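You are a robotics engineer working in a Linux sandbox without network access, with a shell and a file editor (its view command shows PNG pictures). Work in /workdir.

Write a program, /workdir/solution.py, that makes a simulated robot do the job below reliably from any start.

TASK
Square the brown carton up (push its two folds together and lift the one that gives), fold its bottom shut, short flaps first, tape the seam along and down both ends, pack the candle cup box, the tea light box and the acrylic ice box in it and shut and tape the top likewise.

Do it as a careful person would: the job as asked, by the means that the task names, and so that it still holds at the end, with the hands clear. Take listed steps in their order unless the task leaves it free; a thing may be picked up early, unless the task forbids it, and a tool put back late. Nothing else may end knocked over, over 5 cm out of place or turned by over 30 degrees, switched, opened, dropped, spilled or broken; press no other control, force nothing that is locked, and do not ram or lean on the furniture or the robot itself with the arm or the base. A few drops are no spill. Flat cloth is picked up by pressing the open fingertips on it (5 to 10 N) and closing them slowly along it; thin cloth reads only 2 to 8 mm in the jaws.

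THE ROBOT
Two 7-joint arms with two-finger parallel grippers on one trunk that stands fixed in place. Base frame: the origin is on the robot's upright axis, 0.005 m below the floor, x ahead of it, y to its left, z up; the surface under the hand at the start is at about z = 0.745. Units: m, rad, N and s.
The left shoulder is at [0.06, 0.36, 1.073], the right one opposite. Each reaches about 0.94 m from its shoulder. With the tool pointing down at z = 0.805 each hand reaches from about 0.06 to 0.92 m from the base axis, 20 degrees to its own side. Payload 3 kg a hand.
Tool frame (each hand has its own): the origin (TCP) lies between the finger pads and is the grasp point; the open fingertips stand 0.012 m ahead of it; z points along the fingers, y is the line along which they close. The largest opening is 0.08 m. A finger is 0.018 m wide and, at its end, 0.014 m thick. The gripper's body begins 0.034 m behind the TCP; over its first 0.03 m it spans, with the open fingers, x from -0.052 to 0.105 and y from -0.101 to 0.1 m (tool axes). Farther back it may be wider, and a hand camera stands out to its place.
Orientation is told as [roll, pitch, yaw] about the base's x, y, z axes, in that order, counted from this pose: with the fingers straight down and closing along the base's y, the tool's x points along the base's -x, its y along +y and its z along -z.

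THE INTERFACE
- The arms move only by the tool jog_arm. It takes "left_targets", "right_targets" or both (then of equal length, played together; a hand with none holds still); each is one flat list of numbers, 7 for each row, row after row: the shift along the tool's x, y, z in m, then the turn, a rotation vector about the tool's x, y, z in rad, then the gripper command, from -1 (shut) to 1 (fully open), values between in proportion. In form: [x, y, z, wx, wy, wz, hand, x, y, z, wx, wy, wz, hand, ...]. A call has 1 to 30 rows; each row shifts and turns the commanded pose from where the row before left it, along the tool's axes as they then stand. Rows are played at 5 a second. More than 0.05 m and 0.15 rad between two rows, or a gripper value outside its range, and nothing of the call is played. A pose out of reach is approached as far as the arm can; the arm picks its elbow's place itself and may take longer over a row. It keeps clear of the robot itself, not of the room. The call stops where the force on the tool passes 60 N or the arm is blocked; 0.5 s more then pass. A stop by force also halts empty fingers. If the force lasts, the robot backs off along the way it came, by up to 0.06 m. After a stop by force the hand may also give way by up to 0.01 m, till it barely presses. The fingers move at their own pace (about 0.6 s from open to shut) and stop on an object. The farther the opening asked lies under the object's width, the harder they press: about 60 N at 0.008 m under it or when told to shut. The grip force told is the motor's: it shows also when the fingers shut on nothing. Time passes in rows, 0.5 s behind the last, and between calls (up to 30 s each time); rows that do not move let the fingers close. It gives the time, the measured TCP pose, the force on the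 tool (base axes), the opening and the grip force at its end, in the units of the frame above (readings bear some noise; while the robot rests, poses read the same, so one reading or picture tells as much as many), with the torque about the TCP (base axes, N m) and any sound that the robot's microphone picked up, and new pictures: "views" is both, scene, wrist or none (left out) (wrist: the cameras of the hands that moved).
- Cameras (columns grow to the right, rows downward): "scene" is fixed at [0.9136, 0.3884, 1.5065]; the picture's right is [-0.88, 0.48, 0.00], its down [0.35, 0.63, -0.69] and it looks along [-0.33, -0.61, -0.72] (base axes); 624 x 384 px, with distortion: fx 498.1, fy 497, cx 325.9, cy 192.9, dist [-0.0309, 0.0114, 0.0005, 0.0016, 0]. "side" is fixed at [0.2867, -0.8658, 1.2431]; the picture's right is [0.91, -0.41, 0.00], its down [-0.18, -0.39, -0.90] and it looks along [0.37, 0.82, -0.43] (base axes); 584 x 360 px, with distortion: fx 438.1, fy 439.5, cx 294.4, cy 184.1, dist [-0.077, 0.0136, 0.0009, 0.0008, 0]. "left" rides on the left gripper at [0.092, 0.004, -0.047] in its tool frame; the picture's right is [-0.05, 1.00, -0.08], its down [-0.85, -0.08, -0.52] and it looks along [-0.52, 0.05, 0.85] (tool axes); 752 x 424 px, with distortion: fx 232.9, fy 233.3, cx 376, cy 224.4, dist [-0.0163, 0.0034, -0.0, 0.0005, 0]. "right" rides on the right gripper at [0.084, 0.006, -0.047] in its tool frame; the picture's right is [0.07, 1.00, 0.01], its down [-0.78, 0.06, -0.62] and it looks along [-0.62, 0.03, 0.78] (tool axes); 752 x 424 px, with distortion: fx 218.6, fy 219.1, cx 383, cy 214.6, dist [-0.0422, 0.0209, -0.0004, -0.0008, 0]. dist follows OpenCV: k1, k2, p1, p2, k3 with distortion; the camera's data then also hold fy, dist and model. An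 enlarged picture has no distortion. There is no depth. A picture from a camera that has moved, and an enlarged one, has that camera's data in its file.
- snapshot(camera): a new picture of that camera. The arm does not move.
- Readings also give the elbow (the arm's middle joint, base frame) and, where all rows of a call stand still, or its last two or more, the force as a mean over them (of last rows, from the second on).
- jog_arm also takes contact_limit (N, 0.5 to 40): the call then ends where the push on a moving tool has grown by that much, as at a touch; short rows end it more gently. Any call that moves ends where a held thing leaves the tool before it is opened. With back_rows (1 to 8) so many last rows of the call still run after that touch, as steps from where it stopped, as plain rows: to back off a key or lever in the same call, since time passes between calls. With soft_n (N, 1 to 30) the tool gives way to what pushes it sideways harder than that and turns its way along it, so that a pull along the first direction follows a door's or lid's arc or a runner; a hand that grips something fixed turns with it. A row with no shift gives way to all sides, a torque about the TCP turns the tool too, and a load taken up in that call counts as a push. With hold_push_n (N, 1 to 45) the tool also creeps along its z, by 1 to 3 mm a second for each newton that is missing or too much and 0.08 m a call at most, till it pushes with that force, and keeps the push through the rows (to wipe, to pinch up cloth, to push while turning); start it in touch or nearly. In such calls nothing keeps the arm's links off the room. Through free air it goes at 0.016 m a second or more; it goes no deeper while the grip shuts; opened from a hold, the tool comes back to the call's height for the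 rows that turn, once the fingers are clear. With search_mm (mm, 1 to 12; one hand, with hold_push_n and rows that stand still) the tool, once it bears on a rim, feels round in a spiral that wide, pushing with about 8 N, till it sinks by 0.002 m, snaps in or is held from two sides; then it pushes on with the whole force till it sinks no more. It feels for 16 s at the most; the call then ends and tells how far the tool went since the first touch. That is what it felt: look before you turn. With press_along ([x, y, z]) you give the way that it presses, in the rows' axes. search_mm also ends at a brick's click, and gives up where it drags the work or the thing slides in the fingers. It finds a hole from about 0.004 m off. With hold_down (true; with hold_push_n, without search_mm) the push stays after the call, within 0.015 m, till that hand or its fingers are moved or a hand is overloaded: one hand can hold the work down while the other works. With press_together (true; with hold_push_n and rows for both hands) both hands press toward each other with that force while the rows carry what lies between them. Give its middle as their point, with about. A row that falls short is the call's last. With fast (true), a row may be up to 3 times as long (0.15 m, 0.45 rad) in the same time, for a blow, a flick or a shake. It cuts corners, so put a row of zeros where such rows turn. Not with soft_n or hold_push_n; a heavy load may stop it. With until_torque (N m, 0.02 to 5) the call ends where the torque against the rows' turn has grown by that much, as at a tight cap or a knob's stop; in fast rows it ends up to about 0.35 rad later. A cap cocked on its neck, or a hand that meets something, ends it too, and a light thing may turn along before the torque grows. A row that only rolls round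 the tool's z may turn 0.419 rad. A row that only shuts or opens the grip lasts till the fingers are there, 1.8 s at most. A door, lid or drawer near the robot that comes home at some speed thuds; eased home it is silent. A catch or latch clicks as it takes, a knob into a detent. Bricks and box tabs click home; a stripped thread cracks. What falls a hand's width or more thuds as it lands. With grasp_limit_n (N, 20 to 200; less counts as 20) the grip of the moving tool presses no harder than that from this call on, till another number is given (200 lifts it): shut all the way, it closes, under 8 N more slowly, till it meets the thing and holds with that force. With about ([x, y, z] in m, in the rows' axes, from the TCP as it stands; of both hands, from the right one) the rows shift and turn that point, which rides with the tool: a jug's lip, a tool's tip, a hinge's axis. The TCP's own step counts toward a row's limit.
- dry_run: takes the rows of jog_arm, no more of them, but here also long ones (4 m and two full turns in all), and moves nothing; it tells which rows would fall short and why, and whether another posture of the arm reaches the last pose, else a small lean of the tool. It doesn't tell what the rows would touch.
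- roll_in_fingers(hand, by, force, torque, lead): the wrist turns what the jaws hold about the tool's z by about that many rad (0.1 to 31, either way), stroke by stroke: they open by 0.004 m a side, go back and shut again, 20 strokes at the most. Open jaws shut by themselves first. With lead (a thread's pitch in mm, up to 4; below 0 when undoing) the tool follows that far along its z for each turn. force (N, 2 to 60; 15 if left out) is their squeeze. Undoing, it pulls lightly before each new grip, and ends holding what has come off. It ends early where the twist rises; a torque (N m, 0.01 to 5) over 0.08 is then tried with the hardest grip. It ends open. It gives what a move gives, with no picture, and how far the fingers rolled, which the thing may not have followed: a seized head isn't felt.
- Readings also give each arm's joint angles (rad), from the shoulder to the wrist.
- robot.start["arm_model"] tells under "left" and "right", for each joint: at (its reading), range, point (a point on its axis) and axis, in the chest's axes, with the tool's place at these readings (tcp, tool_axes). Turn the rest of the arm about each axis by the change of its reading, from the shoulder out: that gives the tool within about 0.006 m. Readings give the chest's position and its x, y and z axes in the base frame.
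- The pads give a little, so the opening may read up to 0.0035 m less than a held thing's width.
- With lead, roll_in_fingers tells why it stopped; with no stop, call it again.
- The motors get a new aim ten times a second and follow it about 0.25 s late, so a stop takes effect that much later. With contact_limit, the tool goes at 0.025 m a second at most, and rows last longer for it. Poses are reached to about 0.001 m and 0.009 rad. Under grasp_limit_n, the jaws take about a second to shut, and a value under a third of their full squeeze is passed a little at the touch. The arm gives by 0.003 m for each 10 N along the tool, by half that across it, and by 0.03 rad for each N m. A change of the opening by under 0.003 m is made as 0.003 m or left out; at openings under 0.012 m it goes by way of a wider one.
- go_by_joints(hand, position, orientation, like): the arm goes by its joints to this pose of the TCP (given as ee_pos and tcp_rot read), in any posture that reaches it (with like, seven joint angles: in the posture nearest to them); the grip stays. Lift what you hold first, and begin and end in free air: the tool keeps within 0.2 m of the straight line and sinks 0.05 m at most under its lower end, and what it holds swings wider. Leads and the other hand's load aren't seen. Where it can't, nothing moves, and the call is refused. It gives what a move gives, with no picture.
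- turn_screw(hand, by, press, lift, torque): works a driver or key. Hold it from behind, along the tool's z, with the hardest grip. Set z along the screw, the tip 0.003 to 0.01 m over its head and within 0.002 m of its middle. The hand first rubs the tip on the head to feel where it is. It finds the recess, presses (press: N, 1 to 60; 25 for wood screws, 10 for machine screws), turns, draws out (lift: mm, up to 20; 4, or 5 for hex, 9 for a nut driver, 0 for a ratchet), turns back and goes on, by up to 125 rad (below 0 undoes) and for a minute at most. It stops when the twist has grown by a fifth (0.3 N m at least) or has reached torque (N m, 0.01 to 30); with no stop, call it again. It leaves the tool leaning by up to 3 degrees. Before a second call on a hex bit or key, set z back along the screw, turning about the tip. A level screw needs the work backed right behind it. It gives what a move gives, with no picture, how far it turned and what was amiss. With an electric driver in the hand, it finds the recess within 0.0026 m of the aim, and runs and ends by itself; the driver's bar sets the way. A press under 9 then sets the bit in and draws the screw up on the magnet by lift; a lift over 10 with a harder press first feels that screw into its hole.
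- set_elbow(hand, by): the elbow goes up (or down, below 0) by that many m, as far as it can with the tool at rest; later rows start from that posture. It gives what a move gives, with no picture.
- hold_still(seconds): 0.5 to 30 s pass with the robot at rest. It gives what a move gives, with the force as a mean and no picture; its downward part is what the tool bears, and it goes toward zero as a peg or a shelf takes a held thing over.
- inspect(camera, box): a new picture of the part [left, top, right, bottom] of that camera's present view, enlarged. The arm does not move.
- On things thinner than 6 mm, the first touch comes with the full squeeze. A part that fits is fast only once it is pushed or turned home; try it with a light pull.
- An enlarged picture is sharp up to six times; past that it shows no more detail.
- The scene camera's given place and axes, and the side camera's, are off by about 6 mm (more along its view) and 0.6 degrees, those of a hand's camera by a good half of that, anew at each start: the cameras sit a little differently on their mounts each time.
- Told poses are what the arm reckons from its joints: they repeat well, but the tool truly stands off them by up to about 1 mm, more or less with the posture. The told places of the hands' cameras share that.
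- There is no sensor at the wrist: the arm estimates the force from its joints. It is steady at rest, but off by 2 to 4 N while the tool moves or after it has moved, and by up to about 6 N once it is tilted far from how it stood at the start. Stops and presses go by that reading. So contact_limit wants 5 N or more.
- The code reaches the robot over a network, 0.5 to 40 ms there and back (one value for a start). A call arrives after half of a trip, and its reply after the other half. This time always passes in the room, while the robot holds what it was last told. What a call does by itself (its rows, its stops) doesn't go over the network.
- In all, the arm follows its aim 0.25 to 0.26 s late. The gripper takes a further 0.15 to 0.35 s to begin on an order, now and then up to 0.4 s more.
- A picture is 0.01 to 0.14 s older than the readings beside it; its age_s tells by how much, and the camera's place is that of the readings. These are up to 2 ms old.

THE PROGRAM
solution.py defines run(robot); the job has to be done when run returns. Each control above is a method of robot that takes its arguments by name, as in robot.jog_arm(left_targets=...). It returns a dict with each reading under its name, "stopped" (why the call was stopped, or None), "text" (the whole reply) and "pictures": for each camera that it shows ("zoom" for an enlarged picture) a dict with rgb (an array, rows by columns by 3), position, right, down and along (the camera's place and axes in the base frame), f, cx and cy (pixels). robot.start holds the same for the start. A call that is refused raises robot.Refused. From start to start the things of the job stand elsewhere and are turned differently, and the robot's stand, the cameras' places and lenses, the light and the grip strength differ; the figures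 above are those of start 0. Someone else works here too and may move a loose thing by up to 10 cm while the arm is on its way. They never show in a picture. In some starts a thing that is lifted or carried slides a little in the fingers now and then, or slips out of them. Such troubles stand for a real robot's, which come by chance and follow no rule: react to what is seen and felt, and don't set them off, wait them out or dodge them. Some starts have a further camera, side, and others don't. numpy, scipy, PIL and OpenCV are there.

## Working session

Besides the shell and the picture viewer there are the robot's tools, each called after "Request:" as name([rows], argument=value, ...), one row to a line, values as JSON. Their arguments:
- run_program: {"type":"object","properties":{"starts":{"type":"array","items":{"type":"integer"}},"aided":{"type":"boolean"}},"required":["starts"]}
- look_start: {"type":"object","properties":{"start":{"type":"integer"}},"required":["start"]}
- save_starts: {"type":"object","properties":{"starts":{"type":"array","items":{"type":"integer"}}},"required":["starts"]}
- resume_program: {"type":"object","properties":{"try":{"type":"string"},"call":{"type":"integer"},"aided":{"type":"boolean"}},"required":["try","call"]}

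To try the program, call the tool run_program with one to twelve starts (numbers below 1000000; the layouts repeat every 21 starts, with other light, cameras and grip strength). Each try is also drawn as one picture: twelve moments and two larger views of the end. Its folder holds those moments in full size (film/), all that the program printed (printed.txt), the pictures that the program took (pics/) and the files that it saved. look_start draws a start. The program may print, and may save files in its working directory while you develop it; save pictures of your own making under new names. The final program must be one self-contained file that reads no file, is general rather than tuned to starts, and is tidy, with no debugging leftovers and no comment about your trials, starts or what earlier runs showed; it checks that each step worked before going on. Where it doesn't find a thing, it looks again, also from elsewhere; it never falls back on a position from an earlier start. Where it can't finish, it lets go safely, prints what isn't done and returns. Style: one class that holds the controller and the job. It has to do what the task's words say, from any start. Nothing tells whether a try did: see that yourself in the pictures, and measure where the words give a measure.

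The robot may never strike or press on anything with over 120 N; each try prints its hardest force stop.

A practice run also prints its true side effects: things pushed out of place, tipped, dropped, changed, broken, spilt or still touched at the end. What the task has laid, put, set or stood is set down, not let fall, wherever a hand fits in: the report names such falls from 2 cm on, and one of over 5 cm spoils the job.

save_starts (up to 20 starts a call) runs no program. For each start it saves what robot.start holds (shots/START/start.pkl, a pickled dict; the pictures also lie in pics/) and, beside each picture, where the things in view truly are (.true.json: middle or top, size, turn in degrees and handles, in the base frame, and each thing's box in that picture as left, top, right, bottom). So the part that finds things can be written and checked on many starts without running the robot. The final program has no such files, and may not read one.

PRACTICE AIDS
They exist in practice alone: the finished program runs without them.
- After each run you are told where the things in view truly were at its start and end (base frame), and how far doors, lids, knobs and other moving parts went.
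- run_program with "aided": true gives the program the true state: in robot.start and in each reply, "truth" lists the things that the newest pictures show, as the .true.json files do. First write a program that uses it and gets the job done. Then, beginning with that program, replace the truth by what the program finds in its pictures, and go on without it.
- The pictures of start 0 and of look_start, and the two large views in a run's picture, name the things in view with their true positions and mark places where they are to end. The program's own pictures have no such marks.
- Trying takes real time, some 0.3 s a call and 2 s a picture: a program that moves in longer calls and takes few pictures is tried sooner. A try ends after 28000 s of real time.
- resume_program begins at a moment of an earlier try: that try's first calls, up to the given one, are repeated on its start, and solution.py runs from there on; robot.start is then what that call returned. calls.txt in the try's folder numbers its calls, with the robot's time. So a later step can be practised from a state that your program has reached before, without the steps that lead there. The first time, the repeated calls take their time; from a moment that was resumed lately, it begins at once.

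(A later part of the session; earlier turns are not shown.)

```bash
cd /workdir && cat src/a_image.py; cat src/x_aid.py; cat dev/retry.py
```

```text
# ---------------------------------------------------------------------- shapes
# A block is four rows: its middle and its three half edges. A line is its two ends.
BLOCK_EDGES = np.array([[np.r_[1, np.roll([end, a, b], axis)] for end in (-1, 1)]
                        for a in (-1, 1) for b in (-1, 1) for axis in range(3)])


def thing(name, middle, yaw=0.0, **more):
    return SimpleNamespace(name=name, middle=np.array(middle, float), yaw=yaw, pitch=0.0, roll=0,
                           frame=np.eye(3), **more)


def laid(box, floor):
    """The ways in which a box may lie at its place on a floor of that height."""
    long, wide, high = BOXES[box.name]
    return [changed(box, size=size, middle=np.r_[box.middle[:2], floor + size[2] / 2])
            for size in ((long, wide, high), (long, high, wide))]


def changed(item, **changes):
    return SimpleNamespace(**{**vars(item), **changes})


def near(item, goal, distance, degrees):
    return np.linalg.norm(item.middle - goal.middle) < distance and abs(item.yaw - goal.yaw) < degrees


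def carton_blocks(carton):
    """Walls and flaps. A lying carton is placed by its lowest wall, a standing one by its middle."""
    across, tube = (UP, Y) if carton.lying else (Y, UP)
    short = X * cos(carton.angle) + across * sin(carton.angle)
    end = X * sin(carton.angle) - across * cos(carton.angle)
    middle = short * WIDTH / 2 * carton.lying
    walls = [(X * LENGTH / 2, end, short * WIDTH / 2, SHORT_HINGE),
             (short * WIDTH / 2, across, X * LENGTH / 2, LONG_HINGE)]
    walls += [(-place, -out, along, hinge) for place, out, along, hinge in walls]
    blocks = []
    for (place, out, along, hinge), upper_fold in zip(walls, carton.folds):
        blocks.append([middle + place + out * BOARD / 2, along, tube * hinge, out * BOARD / 2])
        for way, fold in ((tube, upper_fold), (-tube, carton.lower_fold)):
            flap = (way * cos(fold) - out * sin(fold)) * FLAP / 2
            board = (out * cos(fold) + way * sin(fold)) * BOARD / 2
            blocks.append([middle + place + way * hinge + flap + board, along - unit(along) * 0.003, flap, board])
    return blocks


def ring(middle, radius):
    return [[middle + heading(angle) * radius, middle + heading(angle + 15) * radius] for angle in range(0, 360, 15)]


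def edges_of(blocks):
    return np.einsum("eki,bij->bekj", BLOCK_EDGES, blocks).reshape(-1, 2, 3)


def axes_of(item):
    return item.frame @ Rotation.from_euler("ZYX", [item.yaw, item.pitch, item.roll], degrees=True).as_matrix()


def shape(item):
    """The blocks that a thing fills and the edges by which it is known, in the base frame."""
    if item.name == "tape gun":
        blocks = [[X * -0.0515 - UP * 0.001, X * 0.063, Y * 0.0105, UP * 0.0155],
                  [ROLL_TOP - UP * 0.026, X * 0.05, Y * 0.05, UP * 0.025],
                  [X * 0.155 - Y * 0.03, X * 0.035, Y * 0.025, UP * 0.025]]
        lines = [*edges_of(blocks[:1]), *ring(ROLL_TOP, 0.054), *ring(ROLL_TOP, 0.037)]
        if item.roll:
            lines += [line for line in ring(ROLL_TOP * [1, 1, -1], 0.054) if np.min(line @ Y) > 0.038]
            lines += zip(PLATE, np.roll(PLATE, 1, axis=0))
    elif item.name == "leaflet":
        foot, half, rise = Y * -0.096 + UP * 0.004, X * 0.21, Y * 0.144 + UP * 0.258
        blocks = [[foot + rise / 2 + Y * 0.1, half, rise / 2, Y * 0.1]]
        lines = [[foot - half, foot + half], [foot - half, foot - half + rise], [foot + half, foot + half + rise]]
    else:
        blocks = carton_blocks(item) if item.name == "carton" else [[0 * X, *np.diag(item.size) / 2]]
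        lines = edges_of(blocks)
        if item.name == "carton" and min(item.folds) >= 90:
            lid = [UP * (TO_SHUT_FACE - BOARD / 2), X * (LENGTH / 2 - 0.003), Y * (WIDTH / 2), UP * BOARD / 2]
            lines = edges_of([lid, *blocks[::3], *blocks[2::3]])
    spin = axes_of(item).T
    return np.array(blocks) @ spin + np.outer([1, 0, 0, 0], item.middle), np.array(lines) @ spin + item.middle


def bulk(item):
    """The blocks to keep out of. For the carton, one spans each pair of opposite walls with their flaps."""
    blocks, axes = shape(item)[0], axes_of(item)
    if item.name != "carton":
        return blocks
    pairs = [edges_of(blocks[np.arange(12) // 3 % 2 == long]).reshape(-1, 3) @ axes for long in (0, 1)]
    return [np.r_[[corners.min(axis=0) + corners.max(axis=0)], np.diag(np.ptp(corners, axis=0))] / 2 @ axes.T
            for corners in pairs]


def blocks_of(items):
    return [block for item in items if item for block in bulk(item)]


def outline(item):
    """Points along the edges of a thing's blocks."""
    lines = edges_of(shape(item)[0])
    return np.concatenate([along_lines(lines, *sampling(lines, 0.029)), lines[::3].reshape(-1, 3)])


def between(item, goal):
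    """A thing at steps along its straight way to a goal."""
    count = int(np.linalg.norm(goal.middle - item.middle) / 0.03 + abs(goal.yaw - item.yaw) / 10) + 2
    return [changed(item, middle=middle, yaw=yaw)
            for middle, yaw in zip(np.linspace(item.middle, goal.middle, count),
                                   np.linspace(item.yaw, goal.yaw, count))]


def clearance(points, blocks):
    """How far the nearest of the points stays from the blocks, below 0 inside one.
    Takes many sets of points at once."""
    least = np.ones(points.shape[:-2])
    for middle, *halves in blocks:
        inverse = np.linalg.inv(halves)
        beyond = (abs((points - middle) @ inverse) - 1) / length(inverse.T)
        least = np.minimum(least, beyond.max(axis=-1).min(axis=-1, initial=1.0))
    return least


def sampling(lines, spacing):
    """Spreads points over lines: for each its line and its share of the way along that."""
    counts = np.round(np.linalg.norm(lines[:, 1] - lines[:, 0], axis=1) / spacing + 0.1).astype(int)
    return np.repeat(np.arange(len(lines)), counts), np.concatenate([(np.arange(n) + 0.5) / max(n, 1) for n in counts])


def along_lines(lines, which, share):
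    return lines[which, 0] + (lines[which, 1] - lines[which, 0]) * share[:, None]


def in_sight(points, eye, blocks):
    seen = np.ones(len(points), bool)
    for middle, *halves in blocks:
        inverse = np.linalg.inv(halves * (1 - 0.0003 / np.linalg.norm(halves, axis=1))[:, None])
        start, way = (points - middle) @ inverse, (eye - points) @ inverse + 1e-9
        low, high = (-1 - start) / way, (1 - start) / way
        seen &= np.minimum(low, high).max(axis=1).clip(0) >= np.maximum(low, high).min(axis=1)
    return seen


# ---------------------------------------------------------------------- pictures

def view_of(picture, mount):
    """A picture made ready for measuring. `mount.error` corrects the place and the axes of its camera."""
    lab = cv2.GaussianBlur(cv2.cvtColor(np.float32(picture["rgb"]) / 255, cv2.COLOR_RGB2Lab), (0, 0), 0.7)
    colour = lab * np.float32([1, 1.5, 1.5])
    edges = edge_field(colour)
    return SimpleNamespace(picture=picture, mount=mount, colour=colour,
                           edges=np.float32(np.dstack([edges.real, edges.imag])),
                           tint=lab[..., 1:] / (lab[..., :1] + 16))


def project(view, points):
    """The pixels at which points show; far outside the picture for those behind the camera."""
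    picture, error = view.picture, view.mount.error
    axes = np.column_stack([picture["right"], picture["down"], picture["along"]])
    local = (points - picture["position"] - axes @ error[:3]) @ (axes @ Rotation.from_rotvec(error[3:]).as_matrix())
    depth = np.maximum(local[..., 2], 1e-6)
    x, y = (local[..., 0] / depth).clip(-2.5, 2.5), (local[..., 1] / depth).clip(-1.6, 1.6)
    k1, k2, p1, p2 = picture.get("dist", np.zeros(5))[:4]
    square = x * x + y * y
    scale = np.maximum(1 + square * (k1 + square * k2), 0.75) + 2 * (p1 * y + p2 * x)
    return np.stack([picture["cx"] + picture["f"] * (x * scale + p2 * square),
                     picture["cy"] + picture.get("fy", picture["f"]) * (y * scale + p1 * square)], axis=-1)


def shows(view, pixels):
    return ((pixels > 3) & (pixels < np.array(view.tint.shape[1::-1]) - 4)).all(axis=-1)


def sample(image, pixels):
    return cv2.remap(image, np.float32(pixels), None, cv2.INTER_LINEAR, borderMode=cv2.BORDER_REPLICATE)


def edge_field(image):
    """Edges as complex numbers: the square of the gradient, summed over the colours."""
    gradient = cv2.Sobel(image, -1, 1, 0, scale=1 / 8) + 1j * cv2.Sobel(image, -1, 0, 1, scale=1 / 8)
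    return (gradient ** 2).sum(axis=-1)


def level_grid(middle, cells, cell=CELL):
    steps = np.arange(-cells, cells + 1) * cell
    return middle + steps[None, :, None] * X + steps[:, None, None] * Y


def level_maps(views, grid, tint=None, contrast=2.5):
    """What the views agree on in a level plane: its edges, and where it has the given tint."""
    edges, paint, count = 0, np.zeros(grid.shape[:2]), 0.5
    for view in views:
        pixels = project(view, grid)
        shown, field = shows(view, pixels), edge_field(sample(view.colour, pixels))
        edges, count = edges + shown * field / (abs(field) + contrast ** 2), count + shown
        if tint is not None:
            off = np.linalg.norm(sample(view.tint, pixels) - tint, axis=-1) / (0.15 + 0.15 * np.hypot(*tint))
            paint += shown * np.exp(-off ** 2)
    return edges / count, cv2.blur(paint / count, (3, 3))


def tinted(views, box):
    """The share of a box's top that shows its colour."""
    grid = box.middle + (level_grid(UP, 20, 0.045) * box.size / 2) @ axes_of(box).T
    return np.mean(level_maps(views, grid, TINTS[box.name])[1] > 0.15)


def candidates(views, item, within, yaws):
    """Yields (score, middle, yaw): a thing's own place, then where within that distance its level edges and its
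    colour show best."""
    blocks, lines = shape(item)
    lines = lines[abs(unit(lines[:, 1] - lines[:, 0]) @ UP) < 0.1 - sin(item.pitch)]
    which, share = sampling(lines, CELL)
    points = along_lines(lines, which, share)
    seen = in_sight(points, item.middle + UP * 0.3, blocks)
    offsets, outward = points[seen] - item.middle, np.cross(UP, (lines[:, 1] - lines[:, 0])[which[seen]])
    outward /= np.copysign(np.linalg.norm(outward, axis=1), (outward * offsets).sum(axis=1))[:, None]
    reach, rim = int(within / CELL), int(np.linalg.norm(offsets[:, :2], axis=1).max() / CELL) + 6
    scores = np.zeros((len(yaws), 2 * reach + 1, 2 * reach + 1), np.float32)
    layers = np.round((offsets[:, 2] - offsets[:, 2].max()) / 0.009)
    for part in (layers == layer for layer in np.unique(layers) if np.mean(layers == layer) > 0.05):
        grid = level_grid(item.middle + UP * offsets[part, 2].mean(), reach + rim)
        edges, paint = level_maps(views, grid, TINTS.get(item.name))
        maps = cv2.GaussianBlur(np.float32(np.dstack([edges.real, edges.imag, paint])), (0, 0), 0.8)
        for score, yaw in zip(scores, yaws):
            places, outs = (vectors[part] @ turn(UP, yaw - item.yaw).T for vectors in (offsets, outward))
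            doubled = (outs[:, 0] + 1j * outs[:, 1]) ** 2
            pattern = np.zeros((2 * rim + 1, 2 * rim + 1, 3), np.float32)
            for channel, aside, weight in ((0, 0, doubled.real), (1, 0, doubled.imag), (2, -0.01, 1), (2, 0.012, -0.8)):
                cells = np.round((places + outs * aside) / CELL).astype(int) + rim
                np.add.at(pattern, (cells[:, 1], cells[:, 0], channel), weight)
            score += cv2.matchTemplate(maps, pattern, cv2.TM_CCORR) / len(offsets)
    grid = level_grid(item.middle, reach)
    yield float(scores[abs(yaws - item.yaw).argmin(), reach, reach]), item.middle, item.yaw
    while scores.max() > 0:
        best = np.unravel_index(scores.argmax(), scores.shape)
        yield float(scores[best]), grid[best[1:]], float(yaws[best[0]])
        scores[:, np.linalg.norm(grid - grid[best[1:]], axis=-1) < rim * CELL / 2] = 0


def edge_profiles(view, pixels, normals, span):
    """For each pixel, how clearly an edge crosses its normal at every half pixel within the span."""
    field = sample(view.edges, pixels[:, None] + normals[:, None] * np.arange(-span, span + 0.1, 0.5)[:, None])
    doubled = np.column_stack([normals[:, 0] ** 2 - normals[:, 1] ** 2, 2 * normals[:, 0] * normals[:, 1]])
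    strength = np.float32((field * doubled[:, None]).sum(axis=-1).clip(0))
    return strength / (cv2.dilate(strength, np.ones((1, 9))) + 1.5 ** 2)


def normals_of(pixels, ahead):
    return unit((ahead - pixels)[:, ::-1] * [1, -1] + 1e-12)


def line_support(views, lines, blocks):
    """The share of the lines, as far as they are in sight, that lies on the pictures' edges."""
    which, share = sampling(lines, 0.006)
    points, found = along_lines(lines, which, share), [np.zeros(15)]
    for view in views:
        pixels = project(view, points)
        normals = normals_of(pixels, project(view, along_lines(lines, which, share + 0.01)))
        seen = shows(view, pixels) & in_sight(points, view.picture["position"], blocks)
        found.append(edge_profiles(view, pixels, normals, 4)[seen, 6:11].max(axis=1))
    return np.concatenate(found).mean()


def seen_fold(views, carton, index):
    """The fold at which the tip and the sides of an upper flap show. Where none shows, it is the one expected."""
    found = [(0.53, carton.folds[index])]
    for fold in range(-60, 76, 2):
        blocks = shape(changed(carton, folds=np.where(np.arange(4) == index, fold, carton.folds)))[0]
        lines = edges_of(blocks[[3 * index + 1]])
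        tip, flanks = (line_support(views, part, blocks) for part in (lines[6::3], lines[1::3]))
        found.append((np.sqrt(tip * flanks), fold))
    return max(found)[1]


def tape_contrast(view, carton):
    """How far the tape's colour stands out from the card's along the seam and down both ends, as far as these are
    in sight."""
    line = [X * along + UP * TO_SHUT_FACE for along in np.linspace(-0.08, 0.08, 17)]
    line += [X * end * (LENGTH / 2 + BOARD) + UP * height for end in (-1, 1) for height in (0.036, 0.028, 0.02)]
    line = carton.middle + line @ axes_of(carton).T
    across = np.outer([-0.012, -0.008, 0.008, 0.012, -0.05, -0.042, 0.042, 0.05], heading(carton.yaw + carton.angle))
    tints = sample(view.tint, project(view, line[:, None] + across))
    seen = in_sight(line, view.picture["position"], shape(carton)[0])
    return seen * length(tints[:, :4].mean(axis=1) - tints[:, 4:].mean(axis=1))


def adjust(knobs, amounts):
    for (owner, name, step), amount in zip(knobs, amounts):
        setattr(owner, name, getattr(owner, name) + step * amount)


def best_amounts(profiles, slopes, span, blurs):
    """The knob amounts that bring the most points onto edges; `slopes` tells the pixels that each moves them."""
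    rows, amounts = np.arange(len(profiles)), np.zeros(slopes.shape[1])

    def cost(trial, table):
        place = (2 * (slopes @ trial + span)).clip(0, 4 * span - 1e-3)
        low, high = table[rows, place.astype(int)], table[rows, place.astype(int) + 1]
        return trial @ trial - (low + (high - low) * (place % 1)).sum(), 2 * trial - 2 * (high - low) @ slopes

    for blur in blurs:
        blurred = cv2.GaussianBlur(profiles, (0, 1), 2 * blur)
        for knob in np.eye(len(amounts)):
            amounts = min(amounts + knob * np.linspace(-1, 1, 21)[:, None], key=lambda trial: cost(trial, blurred)[0])
        amounts = minimize(cost, amounts, args=(blurred,), jac=True, method="BFGS", options={"maxiter": 80}).x
    return amounts, -cost(amounts, profiles)[0] / len(profiles)


def fit(views, items, knobs, span=16, screens=()):
    """Turns knobs, (owner, attribute, likely error), till the things' edges lie on the pictures', as far as they are
    in sight past the screens. Returns the share that do."""
    def outlines():
        return [np.concatenate(parts) for parts in zip(*map(shape, items))]

    def trace(ahead=0.0):
        points = along_lines(outlines()[1], which, share + ahead)
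        return np.concatenate([project(view, points[mask]) for view, mask in zip(views, masks)])

    support = 0.0
    for blurs in ((3, 1.5), (1.2, 0.6)):
        blocks, lines = outlines()
        which, share = sampling(lines, 0.009)
        spots = along_lines(lines, which, share)
        masks = [shows(view, project(view, spots)) & in_sight(spots, view.picture["position"], [*blocks, *screens])
                 for view in views]
        owner = np.repeat(np.arange(len(views)), np.sum(masks, axis=1))
        if len(owner) < 20:
            return 0.0
        pixels = trace()
        normals = normals_of(pixels, trace(0.01))
        profiles = np.concatenate([edge_profiles(views[n], pixels[owner == n], normals[owner == n], span)
                                   for n in np.unique(owner)])
        slopes = []
        for knob in knobs:
            adjust([knob], [0.01])
            slopes.append(((trace() - pixels) * normals).sum(axis=1) * 100)
            adjust([knob], [-0.01])
        amounts, support = best_amounts(profiles, np.column_stack(slopes), span, blurs)
        adjust(knobs, amounts)
    return support


def knobs_of(item, height=0.0):
    knobs = [(item, "middle", X * 0.008), (item, "middle", Y * 0.008), (item, "middle", UP * height),
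             (item, "yaw", 5.0)]
    if item.name == "carton" and item.angle != FLAT:
        knobs += [(item, "angle", 6.0)] + [(item, "folds", flap * 10)
                                           for flap in np.eye(4)[item.folds < 85] if not item.lying]
    return knobs


def locate(views, item, within, yaws, tries=4, height=0.0, beside=()):
    """Moves a thing to the place that the pictures bear out best, beside others that may hide a part of it.
    Returns the share of its edges that show there."""
    found, screens = [], [block for other in beside for block in shape(other)[0]]
    for score, middle, yaw in islice(candidates(views, item, within, yaws), tries):
        trial = changed(item, middle=middle, yaw=yaw)
        support = fit(views, [trial], knobs_of(trial, height), screens=screens)
        support -= 0.3 * (item.name in BOXES and tinted(views, trial) < 0.3)
        if not any(near(trial, other, 0.09, 360) for other in beside):
            found.append((score + 2 * support, support, trial))
    _, support, trial = max(found, key=lambda entry: entry[0], default=(0, 0.0, item))
    vars(item).update(vars(trial))
    return support


def table_edges(views, height, inside):
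    """Up to four square-set lines, (outward normal, offset), that show clearly round the points known to be on
    the table."""
    grid = level_grid(np.r_[inside.mean(axis=0)[:2], height], 230)
    edges = level_maps(views, grid, contrast=5.0)[0]
    points, edges = grid[abs(edges) > 0.15], edges[abs(edges) > 0.15]
    lines = []
    for angle in np.arange(0, 360, 0.5):
        normal, least = heading(angle), (inside @ heading(angle)).max()
        cells = ((points @ normal - least) / CELL + 1).clip(0, 150).astype(int)
        votes = np.bincount(cells, (edges * np.exp(-2j * np.radians(angle))).real.clip(0) ** 2, 151)[1:-1]
        votes = np.convolve(votes, [-1, -1, 0, 1, 2, 1, 0, -1, -1], "same")
        lines.append((votes.max(), normal, least + (votes.argmax() + 0.5) * CELL))
    best = max((lines[start::180] for start in range(180)), key=lambda four: sum(map(first, four)))
    return [(normal, offset) for votes, normal, offset in best if votes > 100]


def short_of_wall(leaflet, edges):
    """A line, (normal, offset), that keeps the hands off the wall behind the leaflet."""
    back = heading(leaflet.yaw + 90)
    lines = [(-normal, 0.64 - offset) for normal, offset in edges if normal @ back < -0.8]
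    return lines[0] if lines else (back, leaflet.middle @ back)


import pickle, os, sys, traceback, zlib, base64
np.set_printoptions(precision=4, suppress=True, linewidth=200)


class Counter:
    def __init__(s, robot, base):
        s.robot, s.n, s.start, s.Refused, s.truth = robot, base, robot.start, robot.Refused, {}
        s.take(robot.start)
    def take(s, o):
        t = o.get('truth') or []
        t = {x['name']: x for x in (t.get('things', []) if isinstance(t, dict) else t)}
        if o.get('pictures') or 'last' not in s.__dict__: s.last = t; s.truth.update(t)
        return o
    def __getattr__(s, k):
        def call(**kw):
            o = s.take(getattr(s.robot, k)(**kw))
            s.n += 1
            if s.n > 1300: raise KeyError('call cap')
            if k == 'jog_arm':
                odd = [l[:160] for l in o['text'].split('\n') if not l.startswith(('time', 'left_', 'right_', 'chest', 'left joints allow', 'right joints allow', 'stops so far'))]
                odd = [l[:28] if 'as much as was asked' in l else l for l in odd if 'icture' not in l]
                if odd: say('  [%d]' % s.n, odd, *[np.round(o[h + '_joint angles'], 1) for h in HANDS if 'reach' in o['text'] and h + ' hand out' in o['text']])
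            return o
        return call


def panel_centres(th, fl):
    w = np.array([np.cos(th), 0, np.sin(th)]); S, T, N = np.eye(3); m = np.array([np.sin(th), 0, -np.cos(th)])
    o = N * 0.00175; W = {'front': (o, N, 0.0503), 'back': (o + w * WIDTH, -N, 0.0503), 'left': (o - S * LENGTH / 2 + w * WIDTH / 2, m, 0.046), 'right': (o + S * LENGTH / 2 + w * WIDTH / 2, -m, 0.046)}
    out = {}
    for k, (c, i, h) in W.items():
        out['brown carton' if k == 'front' else 'brown carton %s wall' % k] = c - i * 0.00175
        for e, sg in (('top', 1), ('bottom', -1)):
            n = 'brown carton %s %s flap' % (k, e); a = np.radians(fl.get(n, 0))
            out[n] = c + T * sg * (h + 0.0342 * np.cos(a)) + i * (0.0342 * np.sin(a) - 0.00175)
    return out


class Aided(CartonJob):
    snaps, close_up = True, False
    def true_state(s, cams=('scene', 'side')):
        r = s.robot
        if cams: r.truth = {k: v for k, v in r.truth.items() if 'carton' not in k}
        for c in cams:
            try: r.snapshot(camera=c)
            except r.Refused: pass
        t = r.truth if cams else r.last; fl = {k: v['now'] for k, v in t.items() if 'flap' in k}
        th = [t[k]['now'] for k in ('brown carton left wall', 'brown carton right wall') if k in t] + [180 - t[k]['now'] for k in ('brown carton back wall',) if k in t]
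        th = np.radians((th + [88.88])[0]); M = panel_centres(th, fl); K = [k for k in M if k in t]
        if len(K) < 3: return None
        A = np.array([M[k] for k in K]); B = np.array([t[k]['centre'] for k in K])
        R = Rotation.align_vectors(B - B.mean(0), A - A.mean(0))[0].as_matrix(); o = B.mean(0) - R @ A.mean(0)
        mid = o + R @ (np.array([np.cos(th), 0, np.sin(th)]) * WIDTH / 2 + [0, 0, 0.00175])
        return SimpleNamespace(middle=mid, R=R, origin=o + R[:, 2] * 0.00175, angle=np.degrees(th), flaps=fl, yaw=bearing(R[:, 0]))
    def told(s, c):
        return '' if c is None else 'th %.1f %s mid %s yaw %.1f T %s' % (c.angle, ' '.join('%s%s=%.0f' % (k.split()[2][0], k.split()[3][0], v) for k, v in sorted(c.flaps.items(), key=lambda a: a[0].split()[3] + a[0]) if abs(v) > 2), np.round(c.middle, 3), c.yaw, np.round(c.R[:, 1], 3))
    def off(s, i):
        if i.name == 'carton':
            c = s.true_state(())
            if c is None: return 'at %s %.1f ang %.1f' % (np.round(i.middle, 3), i.yaw, i.angle)
            return 'off %s yaw %.1f ang %.1f' % (np.round((i.middle - (c.origin if i.lying else c.middle)) * 1000), wrap(i.yaw - c.yaw, 180), i.angle)
        t = s.robot.last.get('red tape gun' if i.name == 'tape gun' else i.name)
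        if not t: return 'at %s %.1f' % (np.round(i.middle, 3), i.yaw)
        m = np.array(t['centre']) - (i.name == 'tape gun') * (heading(t['yaw']) * 0.037 + heading(t['yaw'] + 90) * 0.0168)
        return 'off %s yaw %.1f' % (np.round((i.middle - m) * 1000), wrap(bearing(axes_of(i)[:, 0]) - t['yaw'], 180))
    def log(s, tag, *a):
        if tag == 'approach': txt = '%s %s | there %s | gain %.2f support %.2f' % (a[0].name, s.off(a[0]), s.off(a[1]), a[3], a[4])
        elif tag == 'found': txt = '%s %s support %.2f' % (a[0].name, s.off(a[0]), a[1])
        elif tag == 'load': txt = '%s %s pitch %.1f shift %s support %.2f gap %.4f %.0f N' % (a[0].name, s.off(a[0]), a[0].pitch, np.round(1000 * (s.pose(s.load.hand)[1].T @ (a[0].middle - s.pose(s.load.hand)[0]) - s.load.offset), 1), a[1], s.gap(s.load.hand), s.reading[s.load.hand + '_finger_force'])
        elif tag == 'carton': txt = '%s folds %s || %s' % (s.off(s.carton), np.round(s.carton.folds), s.told(s.true_state(())))
        elif tag == 'taped': txt = str(np.round(a[0], 2))
        elif tag == 'closed': txt = str(np.round(a, 1))
        elif tag == 'work': txt = '%s %s %s' % (s.work.place, s.work.yaws, np.round(a, 2))
        elif tag == 'roll': txt = '%s %s R%s L%s' % (np.round(s.roller, 4), s.roller_place(), s.force('right'), s.force('left')) + (' gap %.1f %s' % (s.gap('right') * 1000, s.told(s.true_state())) if s.close_up else '')
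        else: txt = '%s L%s R%s | %s' % (' '.join(str(np.round(x, 4)) for x in a), s.force('left'), s.force('right'), s.told(s.true_state()) if s.snaps else '')
        say('%d %s: %s' % (s.robot.n, tag, txt), *['twist %s %.2f' % (h, s.twist(h)) for h in HANDS if s.twist(h) > 0.6 and tag in ('found', 'approach', 'trouble')])
    def look(s, hands=HANDS):
        views = CartonJob.look(s, hands)
        pics = [{**v.picture, 'hand': h, 'rgb': cv2.imencode('.png', v.picture['rgb'])[1]} for v, h in zip(views, hands)]
        if s.work: pickle.dump(dict(pics=pics, truth=s.robot.last, state=s.state()), open('look_%d.pkl' % s.robot.n, 'wb'))
        return views
    def state(s):
        return {k: v for k, v in s.__dict__.items() if k not in ('robot', 'reading', 'skip', 'until')}
    done, skip, until = 0, 0, 99
    def insist(s, step, *a):
        if s.skip: s.skip -= 1; return
        if s.done >= s.until: raise RuntimeError('until')
        CartonJob.insist(s, step, *a); s.done += 1
        pickle.dump(s.state(), open('state_%d.pkl' % s.robot.n, 'wb'))
        say('== %d step %d %s t=%.0f' % (s.robot.n, s.done, step.__name__, s.reading['time']))
    def recover(s):
        say('TROUBLE ' + ' < '.join('%s:%d' % (f.name, f.lineno) for f in traceback.extract_tb(sys.exc_info()[2])[:0:-1]), sys.exc_info()[1])
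        if not s.robot.retry: raise RuntimeError('no retry')
        CartonJob.recover(s)


def say(*a):
    with open('log.txt', 'a') as f: print(*a, file=f)


def begin(robot, retry=False):
    j = Aided(Counter(robot, BASE)); j.robot.retry = retry; j.snaps = bool(robot.start.get('truth')) or BASE > 0
    if STATE: j.__dict__.update(pickle.loads(zlib.decompress(base64.b64decode(STATE)))); j.skip = j.done
    for i in [j.gun, j.carton, j.leaflet, j.gun_home, *j.boxes, *(vars(j.work).values() if j.work else [])]:
        if hasattr(i, 'yaw'): vars(i).setdefault('roll', 0)
    return j
def zoom(s, cam, P, rad):
    pic = s.robot.snapshot(camera=cam)['pictures'][cam]; d = P - pic['position']; z = d @ pic['along']
    u, v, r = pic['cx'] + pic['f'] * (d @ pic['right']) / z, pic['cy'] + pic['f'] * (d @ pic['down']) / z, rad / z * pic['f']
    H, W = pic['rgb'].shape[:2]
    s.robot.inspect(camera=cam, box=[int(max(0, u - r * W / H)), int(max(0, v - r)), int(min(W, u + r * W / H)), int(min(H, v + r))])
_print = print
def print(*a, **k):
    if not (a and isinstance(a[0], str) and a[0] == 'Trouble:'): _print(*a, **k)
def guarded(job):
    try: job.run()
    except Exception as e: say('CRASH', traceback.format_exc()); print('CRASH', repr(e))

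def run(robot):
    guarded(begin(robot, True))
```

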